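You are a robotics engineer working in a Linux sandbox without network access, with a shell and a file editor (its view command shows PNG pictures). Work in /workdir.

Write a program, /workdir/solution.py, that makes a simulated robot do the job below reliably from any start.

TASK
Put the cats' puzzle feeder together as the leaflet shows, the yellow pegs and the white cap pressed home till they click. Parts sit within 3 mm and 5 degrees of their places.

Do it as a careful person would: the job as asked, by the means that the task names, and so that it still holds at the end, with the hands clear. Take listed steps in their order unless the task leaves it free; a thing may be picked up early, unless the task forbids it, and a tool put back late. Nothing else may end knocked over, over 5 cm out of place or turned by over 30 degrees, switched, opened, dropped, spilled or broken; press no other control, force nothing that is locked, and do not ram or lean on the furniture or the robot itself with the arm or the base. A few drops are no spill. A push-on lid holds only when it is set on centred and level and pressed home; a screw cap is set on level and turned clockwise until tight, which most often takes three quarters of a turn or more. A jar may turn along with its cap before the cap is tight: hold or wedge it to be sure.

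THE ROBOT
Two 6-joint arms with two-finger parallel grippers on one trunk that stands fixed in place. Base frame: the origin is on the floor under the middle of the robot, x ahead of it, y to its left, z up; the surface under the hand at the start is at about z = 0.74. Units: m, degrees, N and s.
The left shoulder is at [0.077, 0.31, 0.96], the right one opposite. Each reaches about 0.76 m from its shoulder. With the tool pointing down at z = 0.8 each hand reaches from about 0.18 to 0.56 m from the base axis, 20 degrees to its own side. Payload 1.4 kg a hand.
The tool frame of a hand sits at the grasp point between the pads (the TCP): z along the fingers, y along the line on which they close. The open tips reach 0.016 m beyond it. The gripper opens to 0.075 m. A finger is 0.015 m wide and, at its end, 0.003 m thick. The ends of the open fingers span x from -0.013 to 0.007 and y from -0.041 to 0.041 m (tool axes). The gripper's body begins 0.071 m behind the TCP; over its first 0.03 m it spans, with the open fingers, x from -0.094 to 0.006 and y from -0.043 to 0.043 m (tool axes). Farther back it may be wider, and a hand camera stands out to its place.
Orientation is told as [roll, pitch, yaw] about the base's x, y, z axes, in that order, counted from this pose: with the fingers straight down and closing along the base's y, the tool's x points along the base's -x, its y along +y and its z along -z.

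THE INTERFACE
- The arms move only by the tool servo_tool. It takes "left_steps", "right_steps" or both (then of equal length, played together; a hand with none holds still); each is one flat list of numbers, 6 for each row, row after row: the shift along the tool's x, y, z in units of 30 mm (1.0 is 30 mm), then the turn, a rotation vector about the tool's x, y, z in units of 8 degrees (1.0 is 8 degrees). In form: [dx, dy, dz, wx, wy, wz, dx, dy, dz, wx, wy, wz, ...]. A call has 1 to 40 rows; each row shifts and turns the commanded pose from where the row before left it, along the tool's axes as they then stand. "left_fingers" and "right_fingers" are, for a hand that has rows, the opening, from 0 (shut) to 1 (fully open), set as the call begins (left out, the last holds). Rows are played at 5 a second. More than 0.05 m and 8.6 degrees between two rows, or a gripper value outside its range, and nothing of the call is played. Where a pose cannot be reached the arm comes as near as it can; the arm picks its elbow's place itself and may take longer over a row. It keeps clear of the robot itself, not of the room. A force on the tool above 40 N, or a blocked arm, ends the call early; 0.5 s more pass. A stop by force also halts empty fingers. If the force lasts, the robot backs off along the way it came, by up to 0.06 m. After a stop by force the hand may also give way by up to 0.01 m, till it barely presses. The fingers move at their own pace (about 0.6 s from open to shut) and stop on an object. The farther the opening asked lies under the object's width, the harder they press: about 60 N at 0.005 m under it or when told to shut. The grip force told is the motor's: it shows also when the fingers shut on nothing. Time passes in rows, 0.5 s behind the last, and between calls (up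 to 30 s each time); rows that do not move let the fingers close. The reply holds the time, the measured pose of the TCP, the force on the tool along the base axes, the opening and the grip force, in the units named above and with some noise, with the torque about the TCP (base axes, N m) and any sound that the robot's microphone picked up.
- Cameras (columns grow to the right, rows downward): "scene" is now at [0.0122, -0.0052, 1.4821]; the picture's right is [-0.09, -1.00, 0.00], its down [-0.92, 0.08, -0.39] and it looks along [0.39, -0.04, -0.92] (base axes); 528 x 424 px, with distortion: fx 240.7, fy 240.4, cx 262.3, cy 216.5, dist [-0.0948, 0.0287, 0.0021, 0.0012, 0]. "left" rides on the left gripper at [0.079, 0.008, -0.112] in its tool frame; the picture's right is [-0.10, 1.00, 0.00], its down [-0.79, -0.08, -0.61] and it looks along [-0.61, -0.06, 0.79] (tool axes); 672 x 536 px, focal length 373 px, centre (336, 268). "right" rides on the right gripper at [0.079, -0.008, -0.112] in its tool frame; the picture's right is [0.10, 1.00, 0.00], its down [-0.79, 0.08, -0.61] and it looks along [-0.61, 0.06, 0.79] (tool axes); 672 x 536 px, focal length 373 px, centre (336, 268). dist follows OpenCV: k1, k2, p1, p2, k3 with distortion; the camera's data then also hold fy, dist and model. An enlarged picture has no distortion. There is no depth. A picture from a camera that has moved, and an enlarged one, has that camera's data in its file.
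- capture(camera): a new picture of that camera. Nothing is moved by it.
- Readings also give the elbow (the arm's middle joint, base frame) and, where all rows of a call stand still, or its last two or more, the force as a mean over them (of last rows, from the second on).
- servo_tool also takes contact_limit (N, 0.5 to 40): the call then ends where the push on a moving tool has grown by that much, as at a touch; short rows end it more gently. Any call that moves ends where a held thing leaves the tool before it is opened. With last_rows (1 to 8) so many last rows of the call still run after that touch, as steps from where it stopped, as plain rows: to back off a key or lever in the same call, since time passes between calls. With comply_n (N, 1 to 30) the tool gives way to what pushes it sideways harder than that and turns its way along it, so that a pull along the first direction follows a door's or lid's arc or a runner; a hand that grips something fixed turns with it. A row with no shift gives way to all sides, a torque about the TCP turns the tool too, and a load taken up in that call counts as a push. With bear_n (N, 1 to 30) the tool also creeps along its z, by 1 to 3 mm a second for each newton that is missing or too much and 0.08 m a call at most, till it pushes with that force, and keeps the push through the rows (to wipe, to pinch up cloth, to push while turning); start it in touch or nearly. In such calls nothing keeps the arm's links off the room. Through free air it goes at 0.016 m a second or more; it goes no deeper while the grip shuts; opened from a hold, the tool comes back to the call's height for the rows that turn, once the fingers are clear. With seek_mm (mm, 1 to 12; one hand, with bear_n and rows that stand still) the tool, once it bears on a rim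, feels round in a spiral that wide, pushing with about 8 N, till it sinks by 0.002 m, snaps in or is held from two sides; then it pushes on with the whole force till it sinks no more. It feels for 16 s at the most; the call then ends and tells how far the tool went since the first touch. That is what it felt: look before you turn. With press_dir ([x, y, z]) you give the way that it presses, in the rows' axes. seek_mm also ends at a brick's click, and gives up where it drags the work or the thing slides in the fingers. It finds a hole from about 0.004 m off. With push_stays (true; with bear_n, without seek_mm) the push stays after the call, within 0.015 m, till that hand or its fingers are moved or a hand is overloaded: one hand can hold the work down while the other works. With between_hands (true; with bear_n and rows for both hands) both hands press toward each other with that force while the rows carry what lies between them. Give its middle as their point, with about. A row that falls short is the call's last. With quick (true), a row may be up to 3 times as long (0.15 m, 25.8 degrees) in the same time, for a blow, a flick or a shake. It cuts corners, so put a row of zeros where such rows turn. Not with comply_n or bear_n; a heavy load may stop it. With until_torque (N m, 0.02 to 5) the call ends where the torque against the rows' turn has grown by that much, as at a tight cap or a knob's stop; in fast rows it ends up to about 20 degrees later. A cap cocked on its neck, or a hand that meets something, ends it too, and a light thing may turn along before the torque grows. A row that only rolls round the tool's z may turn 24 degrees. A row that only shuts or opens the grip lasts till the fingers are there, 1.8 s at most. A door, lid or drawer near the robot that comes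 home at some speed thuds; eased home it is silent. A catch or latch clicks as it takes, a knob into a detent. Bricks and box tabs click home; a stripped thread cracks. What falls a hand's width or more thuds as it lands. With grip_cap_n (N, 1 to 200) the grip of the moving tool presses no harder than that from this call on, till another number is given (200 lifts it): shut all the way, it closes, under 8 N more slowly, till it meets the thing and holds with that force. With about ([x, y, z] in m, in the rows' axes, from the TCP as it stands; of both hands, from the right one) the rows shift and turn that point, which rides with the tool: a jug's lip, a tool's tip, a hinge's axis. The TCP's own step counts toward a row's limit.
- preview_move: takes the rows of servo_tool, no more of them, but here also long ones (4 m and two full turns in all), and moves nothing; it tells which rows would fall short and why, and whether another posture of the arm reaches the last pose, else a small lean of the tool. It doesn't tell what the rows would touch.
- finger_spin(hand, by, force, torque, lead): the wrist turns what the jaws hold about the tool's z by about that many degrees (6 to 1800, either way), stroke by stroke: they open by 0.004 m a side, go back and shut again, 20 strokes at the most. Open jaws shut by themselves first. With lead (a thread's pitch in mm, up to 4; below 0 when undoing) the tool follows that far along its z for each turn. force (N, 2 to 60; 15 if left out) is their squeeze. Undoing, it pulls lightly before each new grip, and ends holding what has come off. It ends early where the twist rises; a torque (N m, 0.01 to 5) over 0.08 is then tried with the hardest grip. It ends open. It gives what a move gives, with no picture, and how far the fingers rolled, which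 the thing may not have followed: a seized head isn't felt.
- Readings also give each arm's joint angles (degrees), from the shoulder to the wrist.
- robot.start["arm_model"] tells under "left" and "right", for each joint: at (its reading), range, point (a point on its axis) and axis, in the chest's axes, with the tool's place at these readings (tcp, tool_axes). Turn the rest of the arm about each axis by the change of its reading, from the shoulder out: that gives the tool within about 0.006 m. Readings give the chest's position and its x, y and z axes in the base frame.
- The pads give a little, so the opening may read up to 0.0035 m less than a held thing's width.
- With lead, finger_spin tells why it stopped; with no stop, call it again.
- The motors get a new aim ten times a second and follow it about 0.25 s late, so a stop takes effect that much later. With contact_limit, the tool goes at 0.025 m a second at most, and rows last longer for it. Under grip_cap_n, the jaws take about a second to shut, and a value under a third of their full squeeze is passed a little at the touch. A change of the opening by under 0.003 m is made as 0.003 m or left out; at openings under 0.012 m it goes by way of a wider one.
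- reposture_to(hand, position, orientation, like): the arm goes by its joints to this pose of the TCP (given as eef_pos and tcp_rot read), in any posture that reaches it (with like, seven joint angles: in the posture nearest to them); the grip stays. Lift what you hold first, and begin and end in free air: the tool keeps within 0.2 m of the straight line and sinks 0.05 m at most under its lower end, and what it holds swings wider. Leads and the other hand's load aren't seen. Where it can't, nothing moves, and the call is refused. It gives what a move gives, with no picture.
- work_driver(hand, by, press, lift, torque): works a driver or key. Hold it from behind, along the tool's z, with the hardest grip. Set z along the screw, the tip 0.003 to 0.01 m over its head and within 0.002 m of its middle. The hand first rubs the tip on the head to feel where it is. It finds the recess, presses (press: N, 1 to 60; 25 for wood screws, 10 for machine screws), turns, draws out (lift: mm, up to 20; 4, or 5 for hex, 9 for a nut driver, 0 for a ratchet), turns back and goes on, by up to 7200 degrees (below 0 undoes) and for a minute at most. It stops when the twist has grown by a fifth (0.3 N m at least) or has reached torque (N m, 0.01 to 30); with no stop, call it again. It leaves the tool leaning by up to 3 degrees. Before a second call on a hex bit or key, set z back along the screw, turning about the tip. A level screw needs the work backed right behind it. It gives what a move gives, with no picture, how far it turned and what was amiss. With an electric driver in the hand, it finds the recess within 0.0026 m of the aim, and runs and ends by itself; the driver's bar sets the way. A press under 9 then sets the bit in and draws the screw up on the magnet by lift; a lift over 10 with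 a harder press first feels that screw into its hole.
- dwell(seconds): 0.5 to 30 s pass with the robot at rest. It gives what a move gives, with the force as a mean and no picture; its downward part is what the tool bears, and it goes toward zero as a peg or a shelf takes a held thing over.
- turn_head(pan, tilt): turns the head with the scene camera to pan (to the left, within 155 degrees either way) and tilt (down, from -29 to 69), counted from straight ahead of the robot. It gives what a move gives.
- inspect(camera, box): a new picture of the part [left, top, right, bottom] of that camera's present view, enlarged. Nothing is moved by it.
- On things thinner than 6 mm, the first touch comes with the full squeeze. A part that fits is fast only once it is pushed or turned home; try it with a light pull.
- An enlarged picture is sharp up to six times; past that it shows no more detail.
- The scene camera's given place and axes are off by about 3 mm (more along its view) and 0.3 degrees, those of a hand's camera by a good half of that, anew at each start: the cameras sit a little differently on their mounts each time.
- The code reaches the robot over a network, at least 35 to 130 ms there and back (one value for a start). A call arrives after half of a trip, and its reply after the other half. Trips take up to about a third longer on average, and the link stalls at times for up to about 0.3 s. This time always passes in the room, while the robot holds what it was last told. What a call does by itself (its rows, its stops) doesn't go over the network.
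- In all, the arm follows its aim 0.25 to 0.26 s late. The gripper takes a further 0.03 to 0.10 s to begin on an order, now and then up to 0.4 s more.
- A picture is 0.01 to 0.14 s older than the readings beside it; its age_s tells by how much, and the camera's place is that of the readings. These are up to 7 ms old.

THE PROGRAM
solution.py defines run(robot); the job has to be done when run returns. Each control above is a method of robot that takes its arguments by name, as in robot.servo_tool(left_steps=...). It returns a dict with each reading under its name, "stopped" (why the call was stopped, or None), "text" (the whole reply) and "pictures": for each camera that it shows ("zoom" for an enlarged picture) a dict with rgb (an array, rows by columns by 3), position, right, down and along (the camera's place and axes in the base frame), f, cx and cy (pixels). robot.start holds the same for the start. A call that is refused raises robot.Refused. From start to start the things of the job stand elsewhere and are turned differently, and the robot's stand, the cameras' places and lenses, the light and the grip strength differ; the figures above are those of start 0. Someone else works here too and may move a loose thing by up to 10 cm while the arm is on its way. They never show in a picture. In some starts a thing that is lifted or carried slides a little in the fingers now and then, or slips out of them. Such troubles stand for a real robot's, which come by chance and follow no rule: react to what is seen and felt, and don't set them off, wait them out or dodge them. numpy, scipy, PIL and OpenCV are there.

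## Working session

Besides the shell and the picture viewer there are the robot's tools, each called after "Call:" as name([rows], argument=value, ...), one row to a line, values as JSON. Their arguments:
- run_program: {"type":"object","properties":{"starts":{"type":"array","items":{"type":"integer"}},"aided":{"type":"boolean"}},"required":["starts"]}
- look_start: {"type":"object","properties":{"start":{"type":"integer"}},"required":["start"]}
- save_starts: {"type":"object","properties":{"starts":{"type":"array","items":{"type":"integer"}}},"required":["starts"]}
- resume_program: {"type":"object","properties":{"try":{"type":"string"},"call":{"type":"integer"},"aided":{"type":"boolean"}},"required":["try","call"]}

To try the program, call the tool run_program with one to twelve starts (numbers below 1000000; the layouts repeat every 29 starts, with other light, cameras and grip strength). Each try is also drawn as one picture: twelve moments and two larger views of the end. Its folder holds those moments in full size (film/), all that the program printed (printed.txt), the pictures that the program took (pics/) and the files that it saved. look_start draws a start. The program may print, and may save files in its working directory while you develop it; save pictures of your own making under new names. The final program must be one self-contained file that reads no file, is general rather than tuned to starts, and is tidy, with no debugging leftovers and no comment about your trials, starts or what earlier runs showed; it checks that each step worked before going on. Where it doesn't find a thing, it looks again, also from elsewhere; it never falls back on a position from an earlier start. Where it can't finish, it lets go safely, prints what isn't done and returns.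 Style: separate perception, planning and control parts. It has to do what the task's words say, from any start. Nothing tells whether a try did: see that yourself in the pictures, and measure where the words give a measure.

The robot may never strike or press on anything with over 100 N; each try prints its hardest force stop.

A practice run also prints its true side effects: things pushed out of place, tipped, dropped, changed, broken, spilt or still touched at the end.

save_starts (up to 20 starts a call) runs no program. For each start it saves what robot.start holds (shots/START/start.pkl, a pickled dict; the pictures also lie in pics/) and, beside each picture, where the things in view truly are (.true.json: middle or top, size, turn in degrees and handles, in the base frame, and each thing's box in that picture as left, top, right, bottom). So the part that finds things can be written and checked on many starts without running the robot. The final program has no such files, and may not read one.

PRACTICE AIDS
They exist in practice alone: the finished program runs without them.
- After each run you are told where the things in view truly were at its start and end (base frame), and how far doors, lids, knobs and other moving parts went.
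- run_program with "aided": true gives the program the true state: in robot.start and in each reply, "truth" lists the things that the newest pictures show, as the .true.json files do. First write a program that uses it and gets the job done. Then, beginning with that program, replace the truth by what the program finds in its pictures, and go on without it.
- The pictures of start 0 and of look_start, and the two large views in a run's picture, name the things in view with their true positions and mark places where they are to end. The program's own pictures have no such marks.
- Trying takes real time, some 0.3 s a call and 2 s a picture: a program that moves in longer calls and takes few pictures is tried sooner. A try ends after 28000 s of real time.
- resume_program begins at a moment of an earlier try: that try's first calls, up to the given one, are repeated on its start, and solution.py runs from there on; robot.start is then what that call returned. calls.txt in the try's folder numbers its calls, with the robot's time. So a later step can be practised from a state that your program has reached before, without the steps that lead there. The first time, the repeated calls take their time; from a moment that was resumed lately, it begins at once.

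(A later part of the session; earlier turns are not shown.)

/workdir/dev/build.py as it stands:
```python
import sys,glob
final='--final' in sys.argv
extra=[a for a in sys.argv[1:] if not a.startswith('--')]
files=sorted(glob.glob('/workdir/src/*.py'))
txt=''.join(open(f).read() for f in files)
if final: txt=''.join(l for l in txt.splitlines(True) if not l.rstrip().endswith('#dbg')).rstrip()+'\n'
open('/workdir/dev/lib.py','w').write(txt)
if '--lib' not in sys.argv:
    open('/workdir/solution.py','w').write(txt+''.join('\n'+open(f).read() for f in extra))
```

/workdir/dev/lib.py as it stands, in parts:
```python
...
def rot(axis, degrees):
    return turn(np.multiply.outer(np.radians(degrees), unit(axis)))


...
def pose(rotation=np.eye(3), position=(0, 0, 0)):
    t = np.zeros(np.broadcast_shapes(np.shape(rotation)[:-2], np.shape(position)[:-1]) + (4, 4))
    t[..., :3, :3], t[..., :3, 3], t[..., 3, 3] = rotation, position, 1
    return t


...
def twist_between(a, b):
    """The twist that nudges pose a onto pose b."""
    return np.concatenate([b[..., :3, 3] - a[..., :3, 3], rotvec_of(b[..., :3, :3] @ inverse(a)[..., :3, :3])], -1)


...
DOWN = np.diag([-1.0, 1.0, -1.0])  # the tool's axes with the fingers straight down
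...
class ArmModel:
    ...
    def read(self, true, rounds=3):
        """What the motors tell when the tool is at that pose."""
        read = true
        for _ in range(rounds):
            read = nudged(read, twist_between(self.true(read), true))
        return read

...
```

View /workdir/v/m.png

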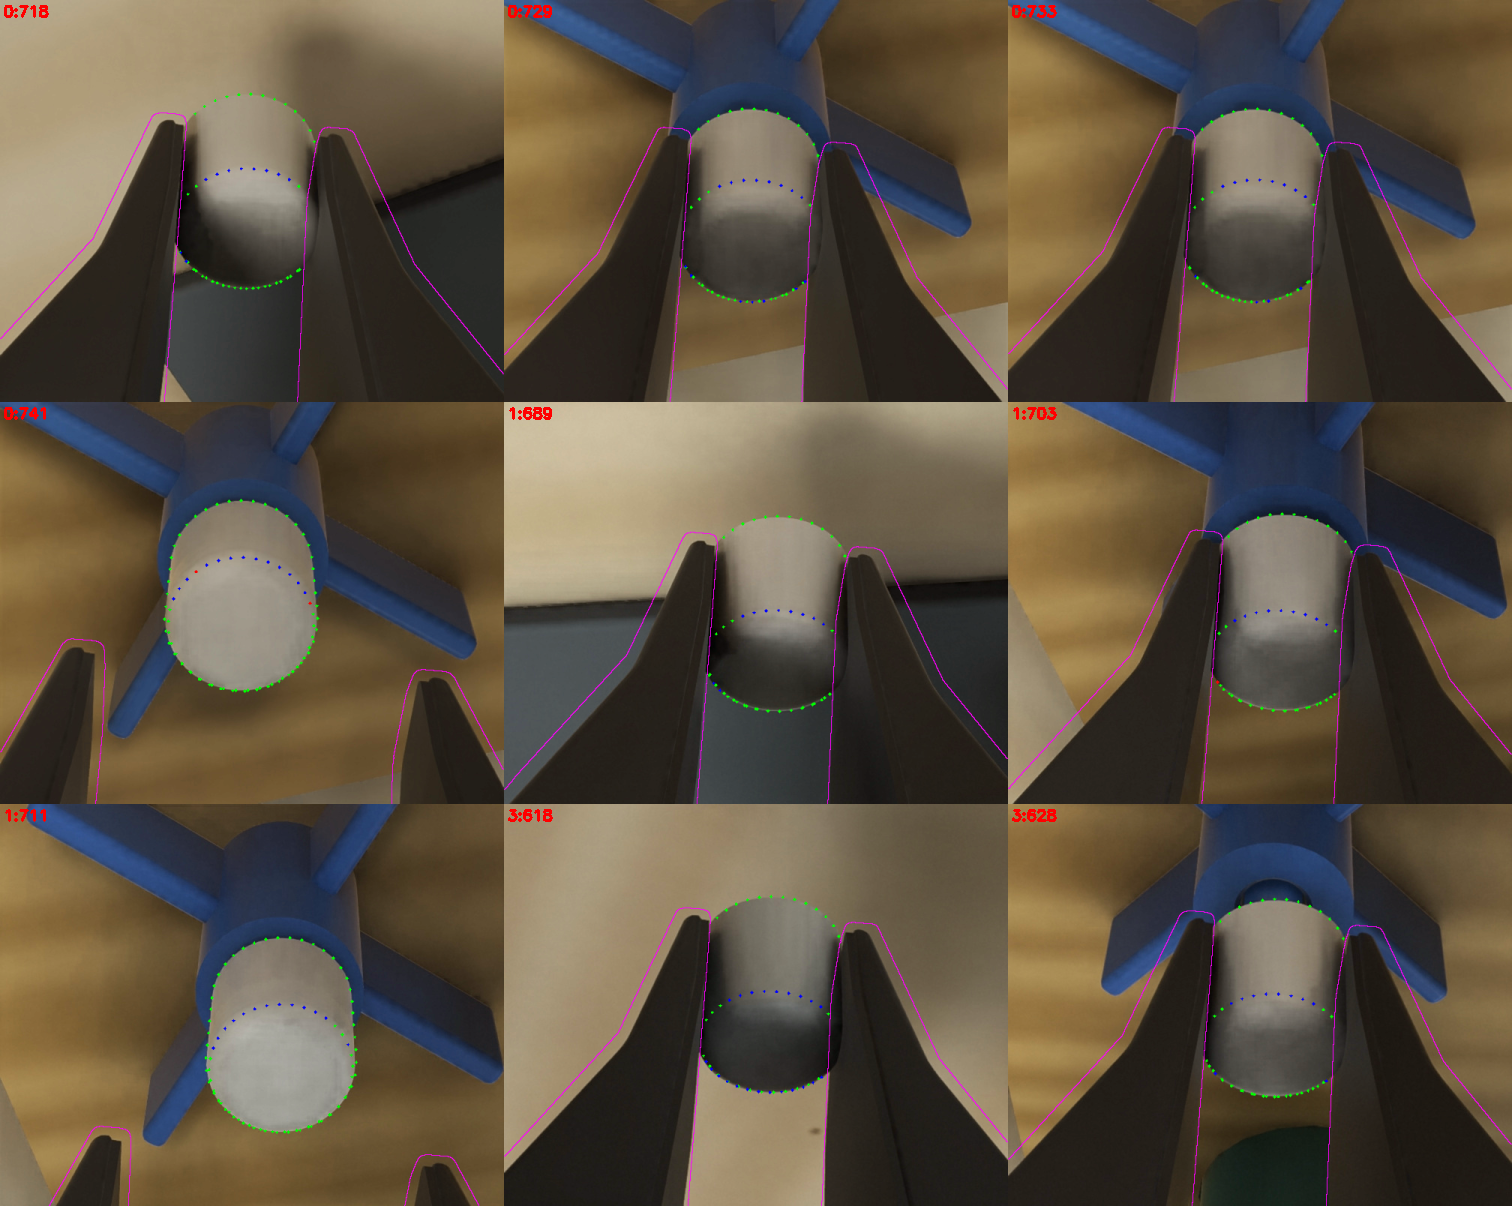

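```bash
cd /workdir && cat > dev/y3.py <<'E'
def run(robot):
    r=robot.dwell(seconds=0.5)
    side='right'
    def rd(r):
        roll,pitch,yaw=r[side+'_tcp_rot']; return pose(rot(Z, yaw) @ rot(Y, pitch) @ rot(X, roll) @ DOWN, r[side + "_eef_pos"])
    T=rd(r); print(side,T[:3,3],r[side+'_tcp_rot'],r[side+'_force'],r[side+'_joint angles'])
    def pr(tag,r):
        t=twist_between(T,rd(r))
        print(tag,(t[:3]*1000).round(1),np.degrees(t[3:]).round(1),r[side+'_force'],r[side+'_moment'],[l[:90] for l in r['text'].split('\n') if not l.startswith(('left','right','chest','head','time'))])
    def ease(): pr('ease',robot.servo_tool(**{side+'_steps':[*(-T[2,:3]*.12),0,0,0]*3},contact_limit=.5))
    def pic(): robot.inspect(camera=side,box=[230,200,450,380])
    pic()
    for i in range(3):
        r=robot.servo_tool(**{side+'_steps':[0]*6*20},bear_n=30,press_dir=(-T[2,:3]).tolist()); pr('bear',r); pic()
    for i in range(4):
        r=robot.servo_tool(**{side+'_steps':[*(-T[2,:3]*.25),0,0,0]*3}); pr('shove',r)
        if r['stopped']: break
    pic()
    ease()
E
python3 dev/build.py dev/y3.py
```

```text
(no output)
```

Call:
resume_program(try="020_start0", call=733, aided=true)

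```text
start 0: the program ran to its end; ended at 887 s after 11 calls; force stops 1, the hardest at 41 N; side effects: pf cap is still touched; picture: runs/021_start0/film.png
truly, at the start (base frame, m): puzzle board middle [0.49, -0.049, 0.773], turned -135.0 degrees; treat cup middle [0.461, 0.209, 0.764], turned -170.0 degrees; cup lid middle [0.286, 0.275, 0.754], turned -71.0 degrees; treat cup middle [0.443, 0.411, 0.758], turned 97.0 degrees; cup lid middle [0.53, 0.317, 0.76], turned -90.0 degrees; treat cup middle [0.561, 0.416, 0.758], turned 158.0 degrees; cup lid middle [0.55, 0.248, 0.76], turned -10.0 degrees; paw tunnel middle [0.61, -0.42, 0.777], turned -90.0 degrees; paddle spinner middle [0.48, -0.457, 0.76], turned -135.0 degrees; puzzle peg middle [0.348, -0.347, 0.747], turned -165.0 degrees; puzzle peg middle [0.662, -0.327, 0.752], turned -74.0 degrees; puzzle peg middle [0.555, -0.393, 0.754], turned 95.0 degrees; puzzle peg middle [0.66, -0.359, 0.753], turned 56.0 degrees; axle cap middle [0.363, -0.426, 0.749], turned -146.0 degrees; cup board middle [0.53, 0.275, 0.743], turned -90.0 degrees; spinner board middle [0.53, -0.385, 0.75], turned -90.0 degrees
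truly, at the end (base frame, m): puzzle board middle [0.355, -0.023, 0.773], turned -178.0 degrees; treat cup middle [0.358, -0.079, 0.77], turned 152.0 degrees; cup lid middle [0.269, -0.083, 0.795], turned -73.0 degrees; treat cup middle [0.448, -0.075, 0.77], turned 63.0 degrees; cup lid middle [0.358, -0.08, 0.795], turned -147.0 degrees; treat cup middle [0.268, -0.083, 0.77], turned 70.0 degrees; paw tunnel middle [0.452, 0.028, 0.784], turned 2.0 degrees; paddle spinner middle [0.255, 0.018, 0.78], turned -42.0 degrees; puzzle peg middle [0.382, 0.0, 0.783], turned 158.0 degrees; puzzle peg middle [0.328, 0.049, 0.783], turned -144.0 degrees; puzzle peg middle [0.38, 0.051, 0.783], turned -37.0 degrees; puzzle peg middle [0.33, -0.003, 0.783], turned -169.0 degrees; axle cap middle [0.255, 0.019, 0.807], turned -44.0 degrees; cup board middle [0.53, 0.275, 0.743], turned -90.0 degrees
right [0.2586 0.0191 0.8216] [-0.7, 3.5, 73.9] [0.4, 1.1, 2.5] [60.3, 42.5, 0.0, 83.6, 57.1, 91.5, -13.5]
bear [-0.2  0.  -3.8] [ 0.1 -0.3  0. ] [0.1, -0.2, 28.7] [0.11, 0.1, -0.03] []
bear [-0.5  0.1 -5.1] [ 0.  -0.3  0. ] [-1.5, -1.6, 30.7] [0.17, 0.04, -0.01] []
bear [-0.6  0.  -5.3] [ 0.  -0.3  0. ] [-1.3, -1.2, 30.4] [0.19, 0.07, -0.03] []
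shove [-0.8 -0.7  0.6] [-0.3 -0.5  0.2] [0.2, -0.7, 2.3] [-0.03, 0.01, 0.01] ['stops so far: 1, the hardest at 41 N', 'stopped in row 3 (right hand): the force on the tool passed its limit at 41 N (the reading']
ease [-0.9 -1.   0.5] [-0.5 -0.4  0.3] [-0.6, -1.5, -0.8] [0.01, 0.05, 0.0] ['stops so far: 1, the hardest at 41 N', 'stopped in row 2 (right hand): the force on the tool changed by as much as was asked; the ']
```

```bash
cd /workdir && python3 - <<'E'
s=open('dev/y3.py').read()
i=s.index('    pic()\n    for i in range(3)')
s=s[:i]+'''    def step(mm,n=1,**k): pr('step',robot.servo_tool(**{side+'_steps':[*(T[2,:3]*mm/30),0,0,0]*n},**k))
    pic()
    step(0,2,right_fingers=.35)
    for i in range(8):
        r=robot.servo_tool(**{side+'_steps':[*(T[2,:3]*2/30),0,0,0]}); pr('up',r)
        if rd(r)[2,3]-T[2,3]>.0028: break
    step(0,3,right_fingers=0); pic()
    for n in (2,3,4,20):
        r=robot.servo_tool(**{side+'_steps':[0]*6*n},bear_n=30,press_dir=(-T[2,:3]).tolist()); pr('bear',r)
    ease(); pic()
'''
open('dev/y4.py','w').write(s)
E
python3 dev/build.py dev/y4.py
```

```text
(no output)
```

Call:
resume_program(try="020_start0", call=733, aided=true)

```text
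start 0: the program ran to its end; ended at 886 s after 16 calls; force stops 0; side effects: pf cap is still touched; picture: runs/022_start0/film.png
truly, at the start (base frame, m): puzzle board middle [0.49, -0.049, 0.773], turned -135.0 degrees; treat cup middle [0.461, 0.209, 0.764], turned -170.0 degrees; cup lid middle [0.286, 0.275, 0.754], turned -71.0 degrees; treat cup middle [0.443, 0.411, 0.758], turned 97.0 degrees; cup lid middle [0.53, 0.317, 0.76], turned -90.0 degrees; treat cup middle [0.561, 0.416, 0.758], turned 158.0 degrees; cup lid middle [0.55, 0.248, 0.76], turned -10.0 degrees; paw tunnel middle [0.61, -0.42, 0.777], turned -90.0 degrees; paddle spinner middle [0.48, -0.457, 0.76], turned -135.0 degrees; puzzle peg middle [0.348, -0.347, 0.747], turned -165.0 degrees; puzzle peg middle [0.662, -0.327, 0.752], turned -74.0 degrees; puzzle peg middle [0.555, -0.393, 0.754], turned 95.0 degrees; puzzle peg middle [0.66, -0.359, 0.753], turned 56.0 degrees; axle cap middle [0.363, -0.426, 0.749], turned -146.0 degrees; cup board middle [0.53, 0.275, 0.743], turned -90.0 degrees; spinner board middle [0.53, -0.385, 0.75], turned -90.0 degrees
truly, at the end (base frame, m): puzzle board middle [0.354, -0.025, 0.773], turned -177.0 degrees; treat cup middle [0.358, -0.081, 0.77], turned 153.0 degrees; cup lid middle [0.268, -0.086, 0.795], turned -72.0 degrees; cup lid middle [0.358, -0.082, 0.795], turned -146.0 degrees; treat cup middle [0.268, -0.086, 0.77], turned 71.0 degrees; paw tunnel middle [0.45, 0.028, 0.784], turned 3.0 degrees; paddle spinner middle [0.253, 0.014, 0.78], turned -42.0 degrees; puzzle peg middle [0.381, -0.002, 0.783], turned 159.0 degrees; puzzle peg middle [0.326, 0.047, 0.783], turned -143.0 degrees; puzzle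 peg middle [0.378, 0.05, 0.783], turned -36.0 degrees; puzzle peg middle [0.329, -0.005, 0.783], turned -168.0 degrees; axle cap middle [0.253, 0.015, 0.805], turned -48.0 degrees; cup board middle [0.53, 0.275, 0.743], turned -90.0 degrees
right [0.2585 0.0191 0.8218] [-0.7, 3.5, 73.9] [1.4, 0.4, 1.3] [60.3, 42.5, 0.0, 83.6, 57.1, 91.5, -13.5]
step [-0.2 -0.3 -0.2] [-0.   0.2 -0. ] [-0.4, -0.2, 1.2] [-0.02, -0.01, 0.02] []
up [-0.2 -0.6 -0.2] [-0.   0.2 -0. ] [-0.2, -1.2, 0.4] [-0.02, -0.01, -0.01] []
up [-0.9 -0.7  0. ] [-0.2  0.3 -0. ] [-3.5, -5.0, 0.5] [0.0, -0.03, 0.0] []
up [-0.6 -0.6  1.5] [-0.2  0.3 -0. ] [-0.5, -1.8, -0.8] [0.03, -0.04, 0.01] []
up [-0.3 -0.6  2.7] [-0.2  0.4 -0. ] [-0.6, -0.9, -0.5] [-0.02, 0.04, -0.03] []
up [-0.1 -1.6  3.6] [-0.5  0.5 -0.1] [-0.9, -1.3, -1.9] [0.02, -0.03, -0.07] []
step [-0.2 -1.1  3.7] [-0.4  0.3 -0. ] [0.6, 0.2, 0.7] [0.02, -0.01, 0.0] []
bear [-0.1  0.1  2.7] [-0.3  0.2 -0. ] [1.6, 3.0, 5.8] [0.05, -0.01, -0.01] []
bear [ 0.4 -0.6  0.8] [-0.2  0.2 -0.1] [0.4, 1.3, 11.9] [-0.02, 0.06, -0.06] ['heard: snap']
bear [-0.3 -0.3  0. ] [0. 0. 0.] [0.7, 2.2, 20.6] [0.02, 0.15, 0.02] []
bear [-0.8 -0.3 -1.2] [-0.  -0.1  0. ] [-2.1, -1.7, 30.4] [0.17, 0.1, -0.03] []
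ease [-2.4 -4.3  1.6] [-0.9  0.2  0.1] [0.8, -1.1, 2.6] [0.11, -0.05, 0.01] ['stopped in row 2 (right hand): the force on the tool changed by as much as was asked; the ']
```

```bash
cd /workdir; ls; wc -l src/*.py; diff -r src src_bak_020 && echo same
```

```text
dev
pics
runs
shots
solution.py
src
src_bak_020
src_bak_ctx6
start0
v
   121 src/a_geometry.py
    90 src/b_robot.py
   175 src/c_things.py
   324 src/d_vision.py
   440 src/e_finding.py
   200 src/f_hands.py
   566 src/g_planning.py
   612 src/h_control.py
  2528 total
same
```

```bash
cd /workdir; cat src/a_geometry.py src/b_robot.py src/c_things.py
```

```text
"""Puts the cats' puzzle feeder together with two arms.

The file has five parts: geometry, models (robot and things), perception, planning and control.
Poses are 4 x 4 matrices, or stacks of them, in the base frame; lengths are in metres and angles in degrees.
"""
import itertools
from collections import Counter
from contextlib import suppress
from dataclasses import dataclass, replace

import cv2
import numpy as np
from scipy.ndimage import gaussian_filter1d, map_coordinates
from scipy.spatial import ConvexHull, KDTree
from scipy.spatial.transform import Rotation
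import pickle, time, sys, traceback  #dbg
VERBOSE = False  #dbg
def log(*a): pass  #dbg

# ======================================================================================================================
# Geometry
# ======================================================================================================================

X, Y, Z = np.eye(3)


def unit(v):
    v = np.asarray(v, float)
    return v / np.maximum(np.linalg.norm(v, axis=-1, keepdims=True), 1e-12)


def turn(rotvec):
    """The rotation matrix of a rotation vector (radians)."""
    return Rotation.from_rotvec(rotvec).as_matrix()


def rot(axis, degrees):
    return turn(np.multiply.outer(np.radians(degrees), unit(axis)))


def rotvec_of(rotation):
    return Rotation.from_matrix(rotation).as_rotvec()


def turn_onto(a, b):
    """The shortest rotation that takes direction a onto direction b."""
    a, b = unit(a), unit(b)
    axis = np.cross(a, b)
    if np.linalg.norm(axis) < 1e-9:
        axis = np.cross(a, X if abs(a[0]) < 0.9 else Y)
    return turn(unit(axis) * np.arctan2(np.linalg.norm(np.cross(a, b)), a @ b))


def angle_between(a, b):
    return np.degrees(np.arccos(np.clip(unit(a) @ unit(b), -1, 1)))


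def heading(v):
    return np.degrees(np.arctan2(v[1], v[0]))


def wrap(degrees, period=360):
    return (degrees + period / 2) % period - period / 2


def ramp(value, low, high):
    return np.clip((value - low) / (high - low), 0, 1)


def pose(rotation=np.eye(3), position=(0, 0, 0)):
    t = np.zeros(np.broadcast_shapes(np.shape(rotation)[:-2], np.shape(position)[:-1]) + (4, 4))
    t[..., :3, :3], t[..., :3, 3], t[..., 3, 3] = rotation, position, 1
    return t


def inverse(t):
    back = np.swapaxes(t[..., :3, :3], -1, -2)
    return pose(back, -(back @ t[..., :3, 3:])[..., 0])


def apply(t, points):
    """Points as moved by a pose; a stack of poses gives a stack of results."""
    points = np.asarray(points, float)
    return points @ np.swapaxes(t[..., :3, :3], -1, -2) + (t[..., :3, 3] if points.ndim == 1 else t[..., None, :3, 3])


def shifted(t, offset):
    return pose(t[..., :3, :3], t[..., :3, 3] + offset)


def raised(t, height):
    return shifted(t, np.multiply.outer(height, Z))


def turned_about(t, point, rotation):
    return pose(rotation, point) @ shifted(t, -np.asarray(point))


def nudged(t, twist):
    """The pose shifted by twist[:3] and turned by twist[3:] about its own origin, along the outer axes."""
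    return pose(turn(twist[..., 3:]) @ t[..., :3, :3], t[..., :3, 3] + twist[..., :3])


def twist_between(a, b):
    """The twist that nudges pose a onto pose b."""
    return np.concatenate([b[..., :3, 3] - a[..., :3, 3], rotvec_of(b[..., :3, :3] @ inverse(a)[..., :3, :3])], -1)


def gap(a, b):
    """The distance and the angle between two poses."""
    twist = twist_between(a, b)
    return np.linalg.norm(twist[..., :3], axis=-1), np.degrees(np.linalg.norm(twist[..., 3:], axis=-1))


def blend(a, b, step=0.03, swing=7.0):
    """Evenly spaced poses on the straight way from a to b, both included."""
    distance, angle = gap(a, b)
    count = int(max(1, np.ceil(distance / step), np.ceil(angle / swing)))
    return nudged(a, np.outer(np.linspace(0, 1, count + 1), twist_between(a, b)))


# ======================================================================================================================
# Models: the robot
# ======================================================================================================================

SIDE = {"left": 1, "right": -1}
DOWN = np.diag([-1.0, 1.0, -1.0])  # the tool's axes with the fingers straight down
SHOULDER_OUT, UPPER_ARM, FOREARM, FOREARM_BEND, WRIST = 0.02, 0.264, 0.2522, 13.76, 0.074
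WRIST_TO_TCP = np.array([0.044, 0.0, 0.1664])
JOINT_RANGE = np.array([[-110, 110], [-88, 118], [2, 175], [-88, 88], [-88, 88], [-118, 118]], float)
STRAIGHT_ELBOW = FOREARM_BEND + 8  # the elbow is kept this far from its stretched position
OPEN = 0.075
TIP = 0.0155  # how far the fingertips reach beyond the TCP

# Slices through a finger: z, the span in x, and the inner and outer face's distance from the pad's plane.
FINGER = np.array([[15.5, -4, 4, 0, 2], [13.8, -5.4, 7, 0, 2.5], [-12.5, -25, 7, 0, 7.2], [-33, -49, 7, 2.5, 15.6],
                   [-45, -63, 7, 2, 20], [-52, -95, 7, 2, 24], [-70, -96, 7, 2, 24]]) / 1000


def shoulder(side):
    return np.array([0.06, 0.3 * SIDE[side], 0.96])


def arm_frames(q, side):
    """A point on each joint's axis, the axes, and the tool's pose.

    The angles are: the arm's heading, three pitches, the wrist's sideways lean and the hand's spin.
    """
    yaw, lift, elbow, pitch, lean, spin = np.moveaxis(q, -1, 0)
    base = rot(Z, yaw)
    pitched = base @ rot(Y, lift + elbow + pitch - 180)
    leaned = pitched @ rot(X, lean)
    tool = leaned @ rot(Z, spin) @ DOWN
    links = [base[..., 0] * 0 + shoulder(side), base[..., 0] * SHOULDER_OUT, (base @ rot(Y, lift))[..., 2] * UPPER_ARM,
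             (base @ rot(Y, lift + elbow - FOREARM_BEND))[..., 2] * FOREARM, -pitched[..., 2] * WRIST, base[..., 0] * 0]
    points = np.cumsum(np.stack(links, -2), -2)
    axes = np.stack([base[..., 2], base[..., 1], base[..., 1], base[..., 1], pitched[..., 0], leaned[..., 2]], -2)
    return points, axes, pose(tool, points[..., 5, :] + tool @ WRIST_TO_TCP)


def forward(q, side):
    return arm_frames(q, side)[2]


def solve_arm(poses, side):
    """The joint angles for one or many tool poses, and how many degrees they stay inside their ranges."""
    poses = np.asarray(poses)
    axes = poses[..., :3, :3]
    centre = poses[..., :3, 3] - axes @ WRIST_TO_TCP - shoulder(side)
    yaw = np.arctan2(centre[..., 1], centre[..., 0])
    m = axes @ DOWN
    along = np.cos(yaw)[..., None] * m[..., 0, :] + np.sin(yaw)[..., None] * m[..., 1, :]
    across = -np.sin(yaw)[..., None] * m[..., 0, :] + np.cos(yaw)[..., None] * m[..., 1, :]
    lean = np.arcsin(np.clip(-across[..., 2], -1, 1))
    pitch = np.arctan2(along[..., 2], m[..., 2, 2])
    spin = np.arctan2(across[..., 0], across[..., 1])
    out = np.hypot(centre[..., 0], centre[..., 1]) - SHOULDER_OUT + WRIST * np.sin(pitch)
    up = centre[..., 2] + WRIST * np.cos(pitch)
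    cosine = (out ** 2 + up ** 2 - UPPER_ARM ** 2 - FOREARM ** 2) / (2 * UPPER_ARM * FOREARM)
    bend = np.arccos(np.clip(cosine, -1, 1))
    lift = np.arctan2(out, up) - np.arctan2(FOREARM * np.sin(bend), UPPER_ARM + FOREARM * np.cos(bend))
    elbow = bend + np.radians(FOREARM_BEND)
    q = np.degrees(np.stack([yaw, lift, elbow, pitch + np.pi - lift - elbow, lean, spin], -1))
    margin = np.minimum(q - JOINT_RANGE[:, 0], JOINT_RANGE[:, 1] - q).min(-1)
    return q, np.minimum(margin, (q[..., 2] - STRAIGHT_ELBOW) / 2 - 100 * np.maximum(cosine - 1, 0))


def box_corners(low, high):
    return np.array(list(itertools.product(*zip(low, high))), float)


def block(low, high):
    """A box between two corners that are given in millimetres."""
    return box_corners(low, high) / 1000


def finger_pieces(sign, offset, slices=FINGER):
    """A finger as convex pieces (corner points in the tool's frame), with its pad that far from the middle."""
    cuts = [box_corners((x0, sign * (offset + y0), z), (x1, sign * (offset + y1), z)) for z, x0, x1, y0, y1 in slices]
    return [np.vstack(pair) for pair in zip(cuts[:-1], cuts[1:])]


PALM = block((-95, -43, -100), (8, 43, -61))
WRIST_AND_CAMERA = [block((-85, -40, -260), (0, 40, -100)), block((70, -24, -142), (102, 24, -104)),
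                    block((0, -15, -150), (70, 15, -115))]


def hand_pieces(width):
    return finger_pieces(1, width / 2) + finger_pieces(-1, width / 2) + [PALM]


# ======================================================================================================================
# Models: the feeder and its parts
# ======================================================================================================================

def ring(radius, z, count=32, middle=(0, 0)):
    a = (np.arange(count) + 0.5) * 2 * np.pi / count
    return np.c_[middle[0] + radius * np.cos(a), middle[1] + radius * np.sin(a), np.full(count, z)]


def lathe(*profile, middle=(0, 0), count=32):
    """A convex round piece from (radius, height) pairs in millimetres."""
    return np.vstack([ring(r / 1000, z / 1000, count, middle) for r, z in profile])


def prism(corners, half_length):
    """A convex piece from (x, z) corners in millimetres, drawn out along y."""
    return np.array([(x, y, z) for x, z in corners for y in (-half_length, half_length)]) / 1000


def surface_points(pieces, spacing):
    """Points all over the faces of convex pieces, about that far apart, with the pieces' corners."""
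    points = []
    for piece in pieces:
        for a, b, c in piece[ConvexHull(piece).simplices]:
            count = int(max(np.linalg.norm(b - a), np.linalg.norm(c - a), np.linalg.norm(c - b)) / spacing * 1.5) + 1
            i, j = np.tril_indices(count + 1)
            points.append(a + np.outer(count - i, b - a) / count + np.outer(j, c - a) / count)
    points = np.vstack(list(pieces) + points)
    return points[np.unique(np.rint(points / spacing), axis=0, return_index=True)[1]]


def tunnel_pieces():
    arc = np.radians(np.linspace(0, 180, 13))
    wall = [[(r * np.cos(a), 2.5 + r * np.sin(a)) for r in (23.2, 26.5)] for a in arc]
    pieces = [prism(a + b, 28) for a, b in zip(wall[:-1], wall[1:])]
    for s in (1, -1):
        pieces.append(prism([(s * x, z) for x in (23.2, 26.5) for z in (-17, 2.5)], 28))
        pieces.append(prism([(s * x, z) for x, z in ((17.5, -17), (26.5, -17), (17.5, -12), (23.2, -8))], 28))
    return pieces + [lathe((1.8, -29), (3.5, -27), (3.5, -17), middle=(s * 0.0215, 0), count=16) for s in (1, -1)]


def spinner_pieces():
    paddle = np.vstack([block((-38, -1, -13.5), (38, 1, 2.6)), block((-37, -2, -13.5), (37, 2, 2.6)),
                        block((-37, -1, -14.5), (37, 1, 3.6))])
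    return [lathe((11.1, -14.5), (11.1, 14.5)), paddle, paddle @ rot(Z, 90)]


@dataclass(eq=False)
class Kind:
    """A sort of part. Its frame lies in the middle of its bounding box, with z up as it sits on the feeder."""
    name: str
    pieces: list  # convex pieces
    colour: tuple  # hue, hue tolerance, least saturation; None for white
    area: float  # the least area that it shows
    depth: float  # how far it goes in or on
    capture: float  # from how far off its chamfers lead it in
    clicks: bool = False
    rims: tuple = ()  # circles: radius, height, facing up (1) or down (-1), darker (1) or lighter (-1) within
    period: int = 0  # the turn about z after which it looks the same; 0 for round parts

    def __post_init__(self):
        self.skin = surface_points(self.pieces, 0.003)
        self.faces = [np.unique(ConvexHull(piece).equations.round(7), axis=0) for piece in self.pieces]
        self.radius = np.linalg.norm(self.skin, axis=1).max()
        self.bottom = self.skin[:, 2].min()


CUP = Kind("cup", [lathe((21.5, -18), (23, -16.5), (23, 18))], (180, 22, 0.42), 16e-4, 0.014, 0.002,
           rims=((0.0197, 0.018, 1, 1),))
LID = Kind("lid", [lathe((18, -14.5), (19.5, -7.2)), lathe((24, -7.2), (24, -4.3), (23, -3.4)),
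                   lathe((7.5, -4), (7.3, 12), (5, 14.5))], (21, 7, 0.46), 12e-4, 0.0075, 0.002)
TUNNEL = Kind("tunnel", tunnel_pieces(), (102, 28, 0.35), 12e-4, 0.012, 0.002, period=180)
PEG = Kind("peg", [lathe((3.3, -29), (4.5, -27), (4.5, -17)), lathe((8, -17), (7.2, 26.8), (5.2, 29))],
           (49, 7, 0.58), 5e-4, 0.012, 0.0015, clicks=True)
SPINNER = Kind("spinner", spinner_pieces(), (219, 20, 0.45), 12e-4, 0.040, 0.002,
               rims=((0.0046, 0.014, 1, 1), (0.0046, -0.014, -1, 1)), period=90)
CAP = Kind("cap", [lathe((9, -9), (9, 7), (8.4, 8.4), (7, 9))], None, 2e-4, 0.010, 0.0015, clicks=True,
           rims=((0.0043, -0.009, -1, 1), (0.009, -0.009, -1, -1), (0.0085, 0.0083, 1, -1)))
KINDS = (CUP, LID, TUNNEL, PEG, SPINNER, CAP)

# The board's frame lies under its middle, with x along the row of wells.
BOARD_HALF, BOARD_TOP = np.array([0.15, 0.10]), 0.026
WELLS = [(-0.09, 0.055), (0.0, 0.055), (0.09, 0.055)]
PEG_HOLES = [(-0.028, -0.022), (0.024, -0.022), (-0.028, -0.074), (0.024, -0.074)]
TUNNEL_HOLES = [(-0.1215, -0.048), (-0.0785, -0.048)]
AXLE = (0.098, -0.048)
WELL_RADIUS, PEG_HOLE_RADIUS, TUNNEL_HOLE_RADIUS = 0.0237, 0.00475, 0.00395
AXLE_PIECE = lathe((4, 26), (4, 65), (3, 66), middle=AXLE, count=16)
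BOARD_PIECE = box_corners((*-BOARD_HALF, 0), (*BOARD_HALF, BOARD_TOP))

# The trays that the parts come on; the larger one bears a rack for the pegs and a stand for the tunnel.
TABLE = 0.74
CUP_TRAY = [block((-125, -80, 0), (125, 80, 6))]
SPINNER_TRAY = [block((-125, -85, 0), (125, 85, 6)), block((-110, 37, 6), (110, 65, 20)),
                block((50, -72, 6), (110, 2, 20))]


@dataclass(eq=False)
class Part:
    """A part at a pose."""
    kind: Kind
    pose: np.ndarray
    score: float = 1.0
    sunk: float = -1.0  # how much of its foot is hidden in a hole

    @property
    def position(self):
        return self.pose[:3, 3]

    @property
    def tilt(self):
        return angle_between(self.pose[:3, 2], Z)

    @property
    def foot(self):
        return apply(self.pose, self.kind.bottom * Z)

    @property
    def entry(self):
        """Where the foot of a part that is seated so begins to go in."""
        return self.foot + self.kind.depth * Z

    def pieces(self):
        return [apply(self.pose, piece) for piece in self.kind.pieces]

    def skin(self):
        return apply(self.pose, self.kind.skin)

    def within(self, frame):
        """The same part, with its pose taken as relative to that frame."""
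        return replace(self, pose=frame @ self.pose)


def seats(kind, middles, z, yaw=0):
    sunk = -1 if kind in (SPINNER, CAP) else kind.depth
    return [Part(kind, pose(rot(Z, yaw), (*middle, z)), sunk=sunk) for middle in middles]


# Where the parts end, in the board's frame and in the leaflet's order.
SEATS = (seats(CUP, WELLS, 0.030) + seats(LID, WELLS, 0.055) + seats(TUNNEL, [np.mean(TUNNEL_HOLES, 0)], 0.043)
         + seats(PEG, PEG_HOLES, 0.043) + seats(SPINNER, [AXLE], 0.0405, 45) + seats(CAP, [AXLE], 0.065))


def turn_apart(kind, a, b):
    """The angle between two orientations of a part, its symmetry allowed for."""
    if not kind.period:
        return angle_between(a[:3, 2], b[:3, 2])
    return min(gap(a, b @ pose(rot(Z, yaw)))[1] for yaw in range(0, 360, kind.period))


def spun(tilts, step, end=360):
    return [rot(Z, yaw) @ tilt for tilt in tilts for yaw in range(0, end, step)]


def resting_turns(kind):
    """The orientations in which a part rests on a flat top."""
    upright, flipped = [np.eye(3)], [rot(X, 180)]
    if kind is PEG:
        return spun([rot(X, 90)], 12)
    if kind is SPINNER:
        return spun(upright, 10, 90) + spun([rot(X, 90) @ rot(Z, 45), rot(X, 157) @ rot(Z, 45)], 20)
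    if kind is TUNNEL:
        return spun([rot(X, 23), rot(X, 90), rot(Y, 90)], 15)
    if kind is LID:
        return upright + spun([rot(X, 132)], 30)
    return upright + flipped + spun([rot(X, 90)], 15)


def likely_turns(kind):
    """The orientations in which a part may be found: also standing in holes, or propped on an edge."""
    others = {PEG: [np.eye(3)], TUNNEL: spun([np.eye(3), rot(X, 180)], 15, 180), LID: spun([rot(X, 17)], 30),
              SPINNER: spun([rot(X, 180)], 10, 90)}
    return resting_turns(kind) + others.get(kind, [])
```

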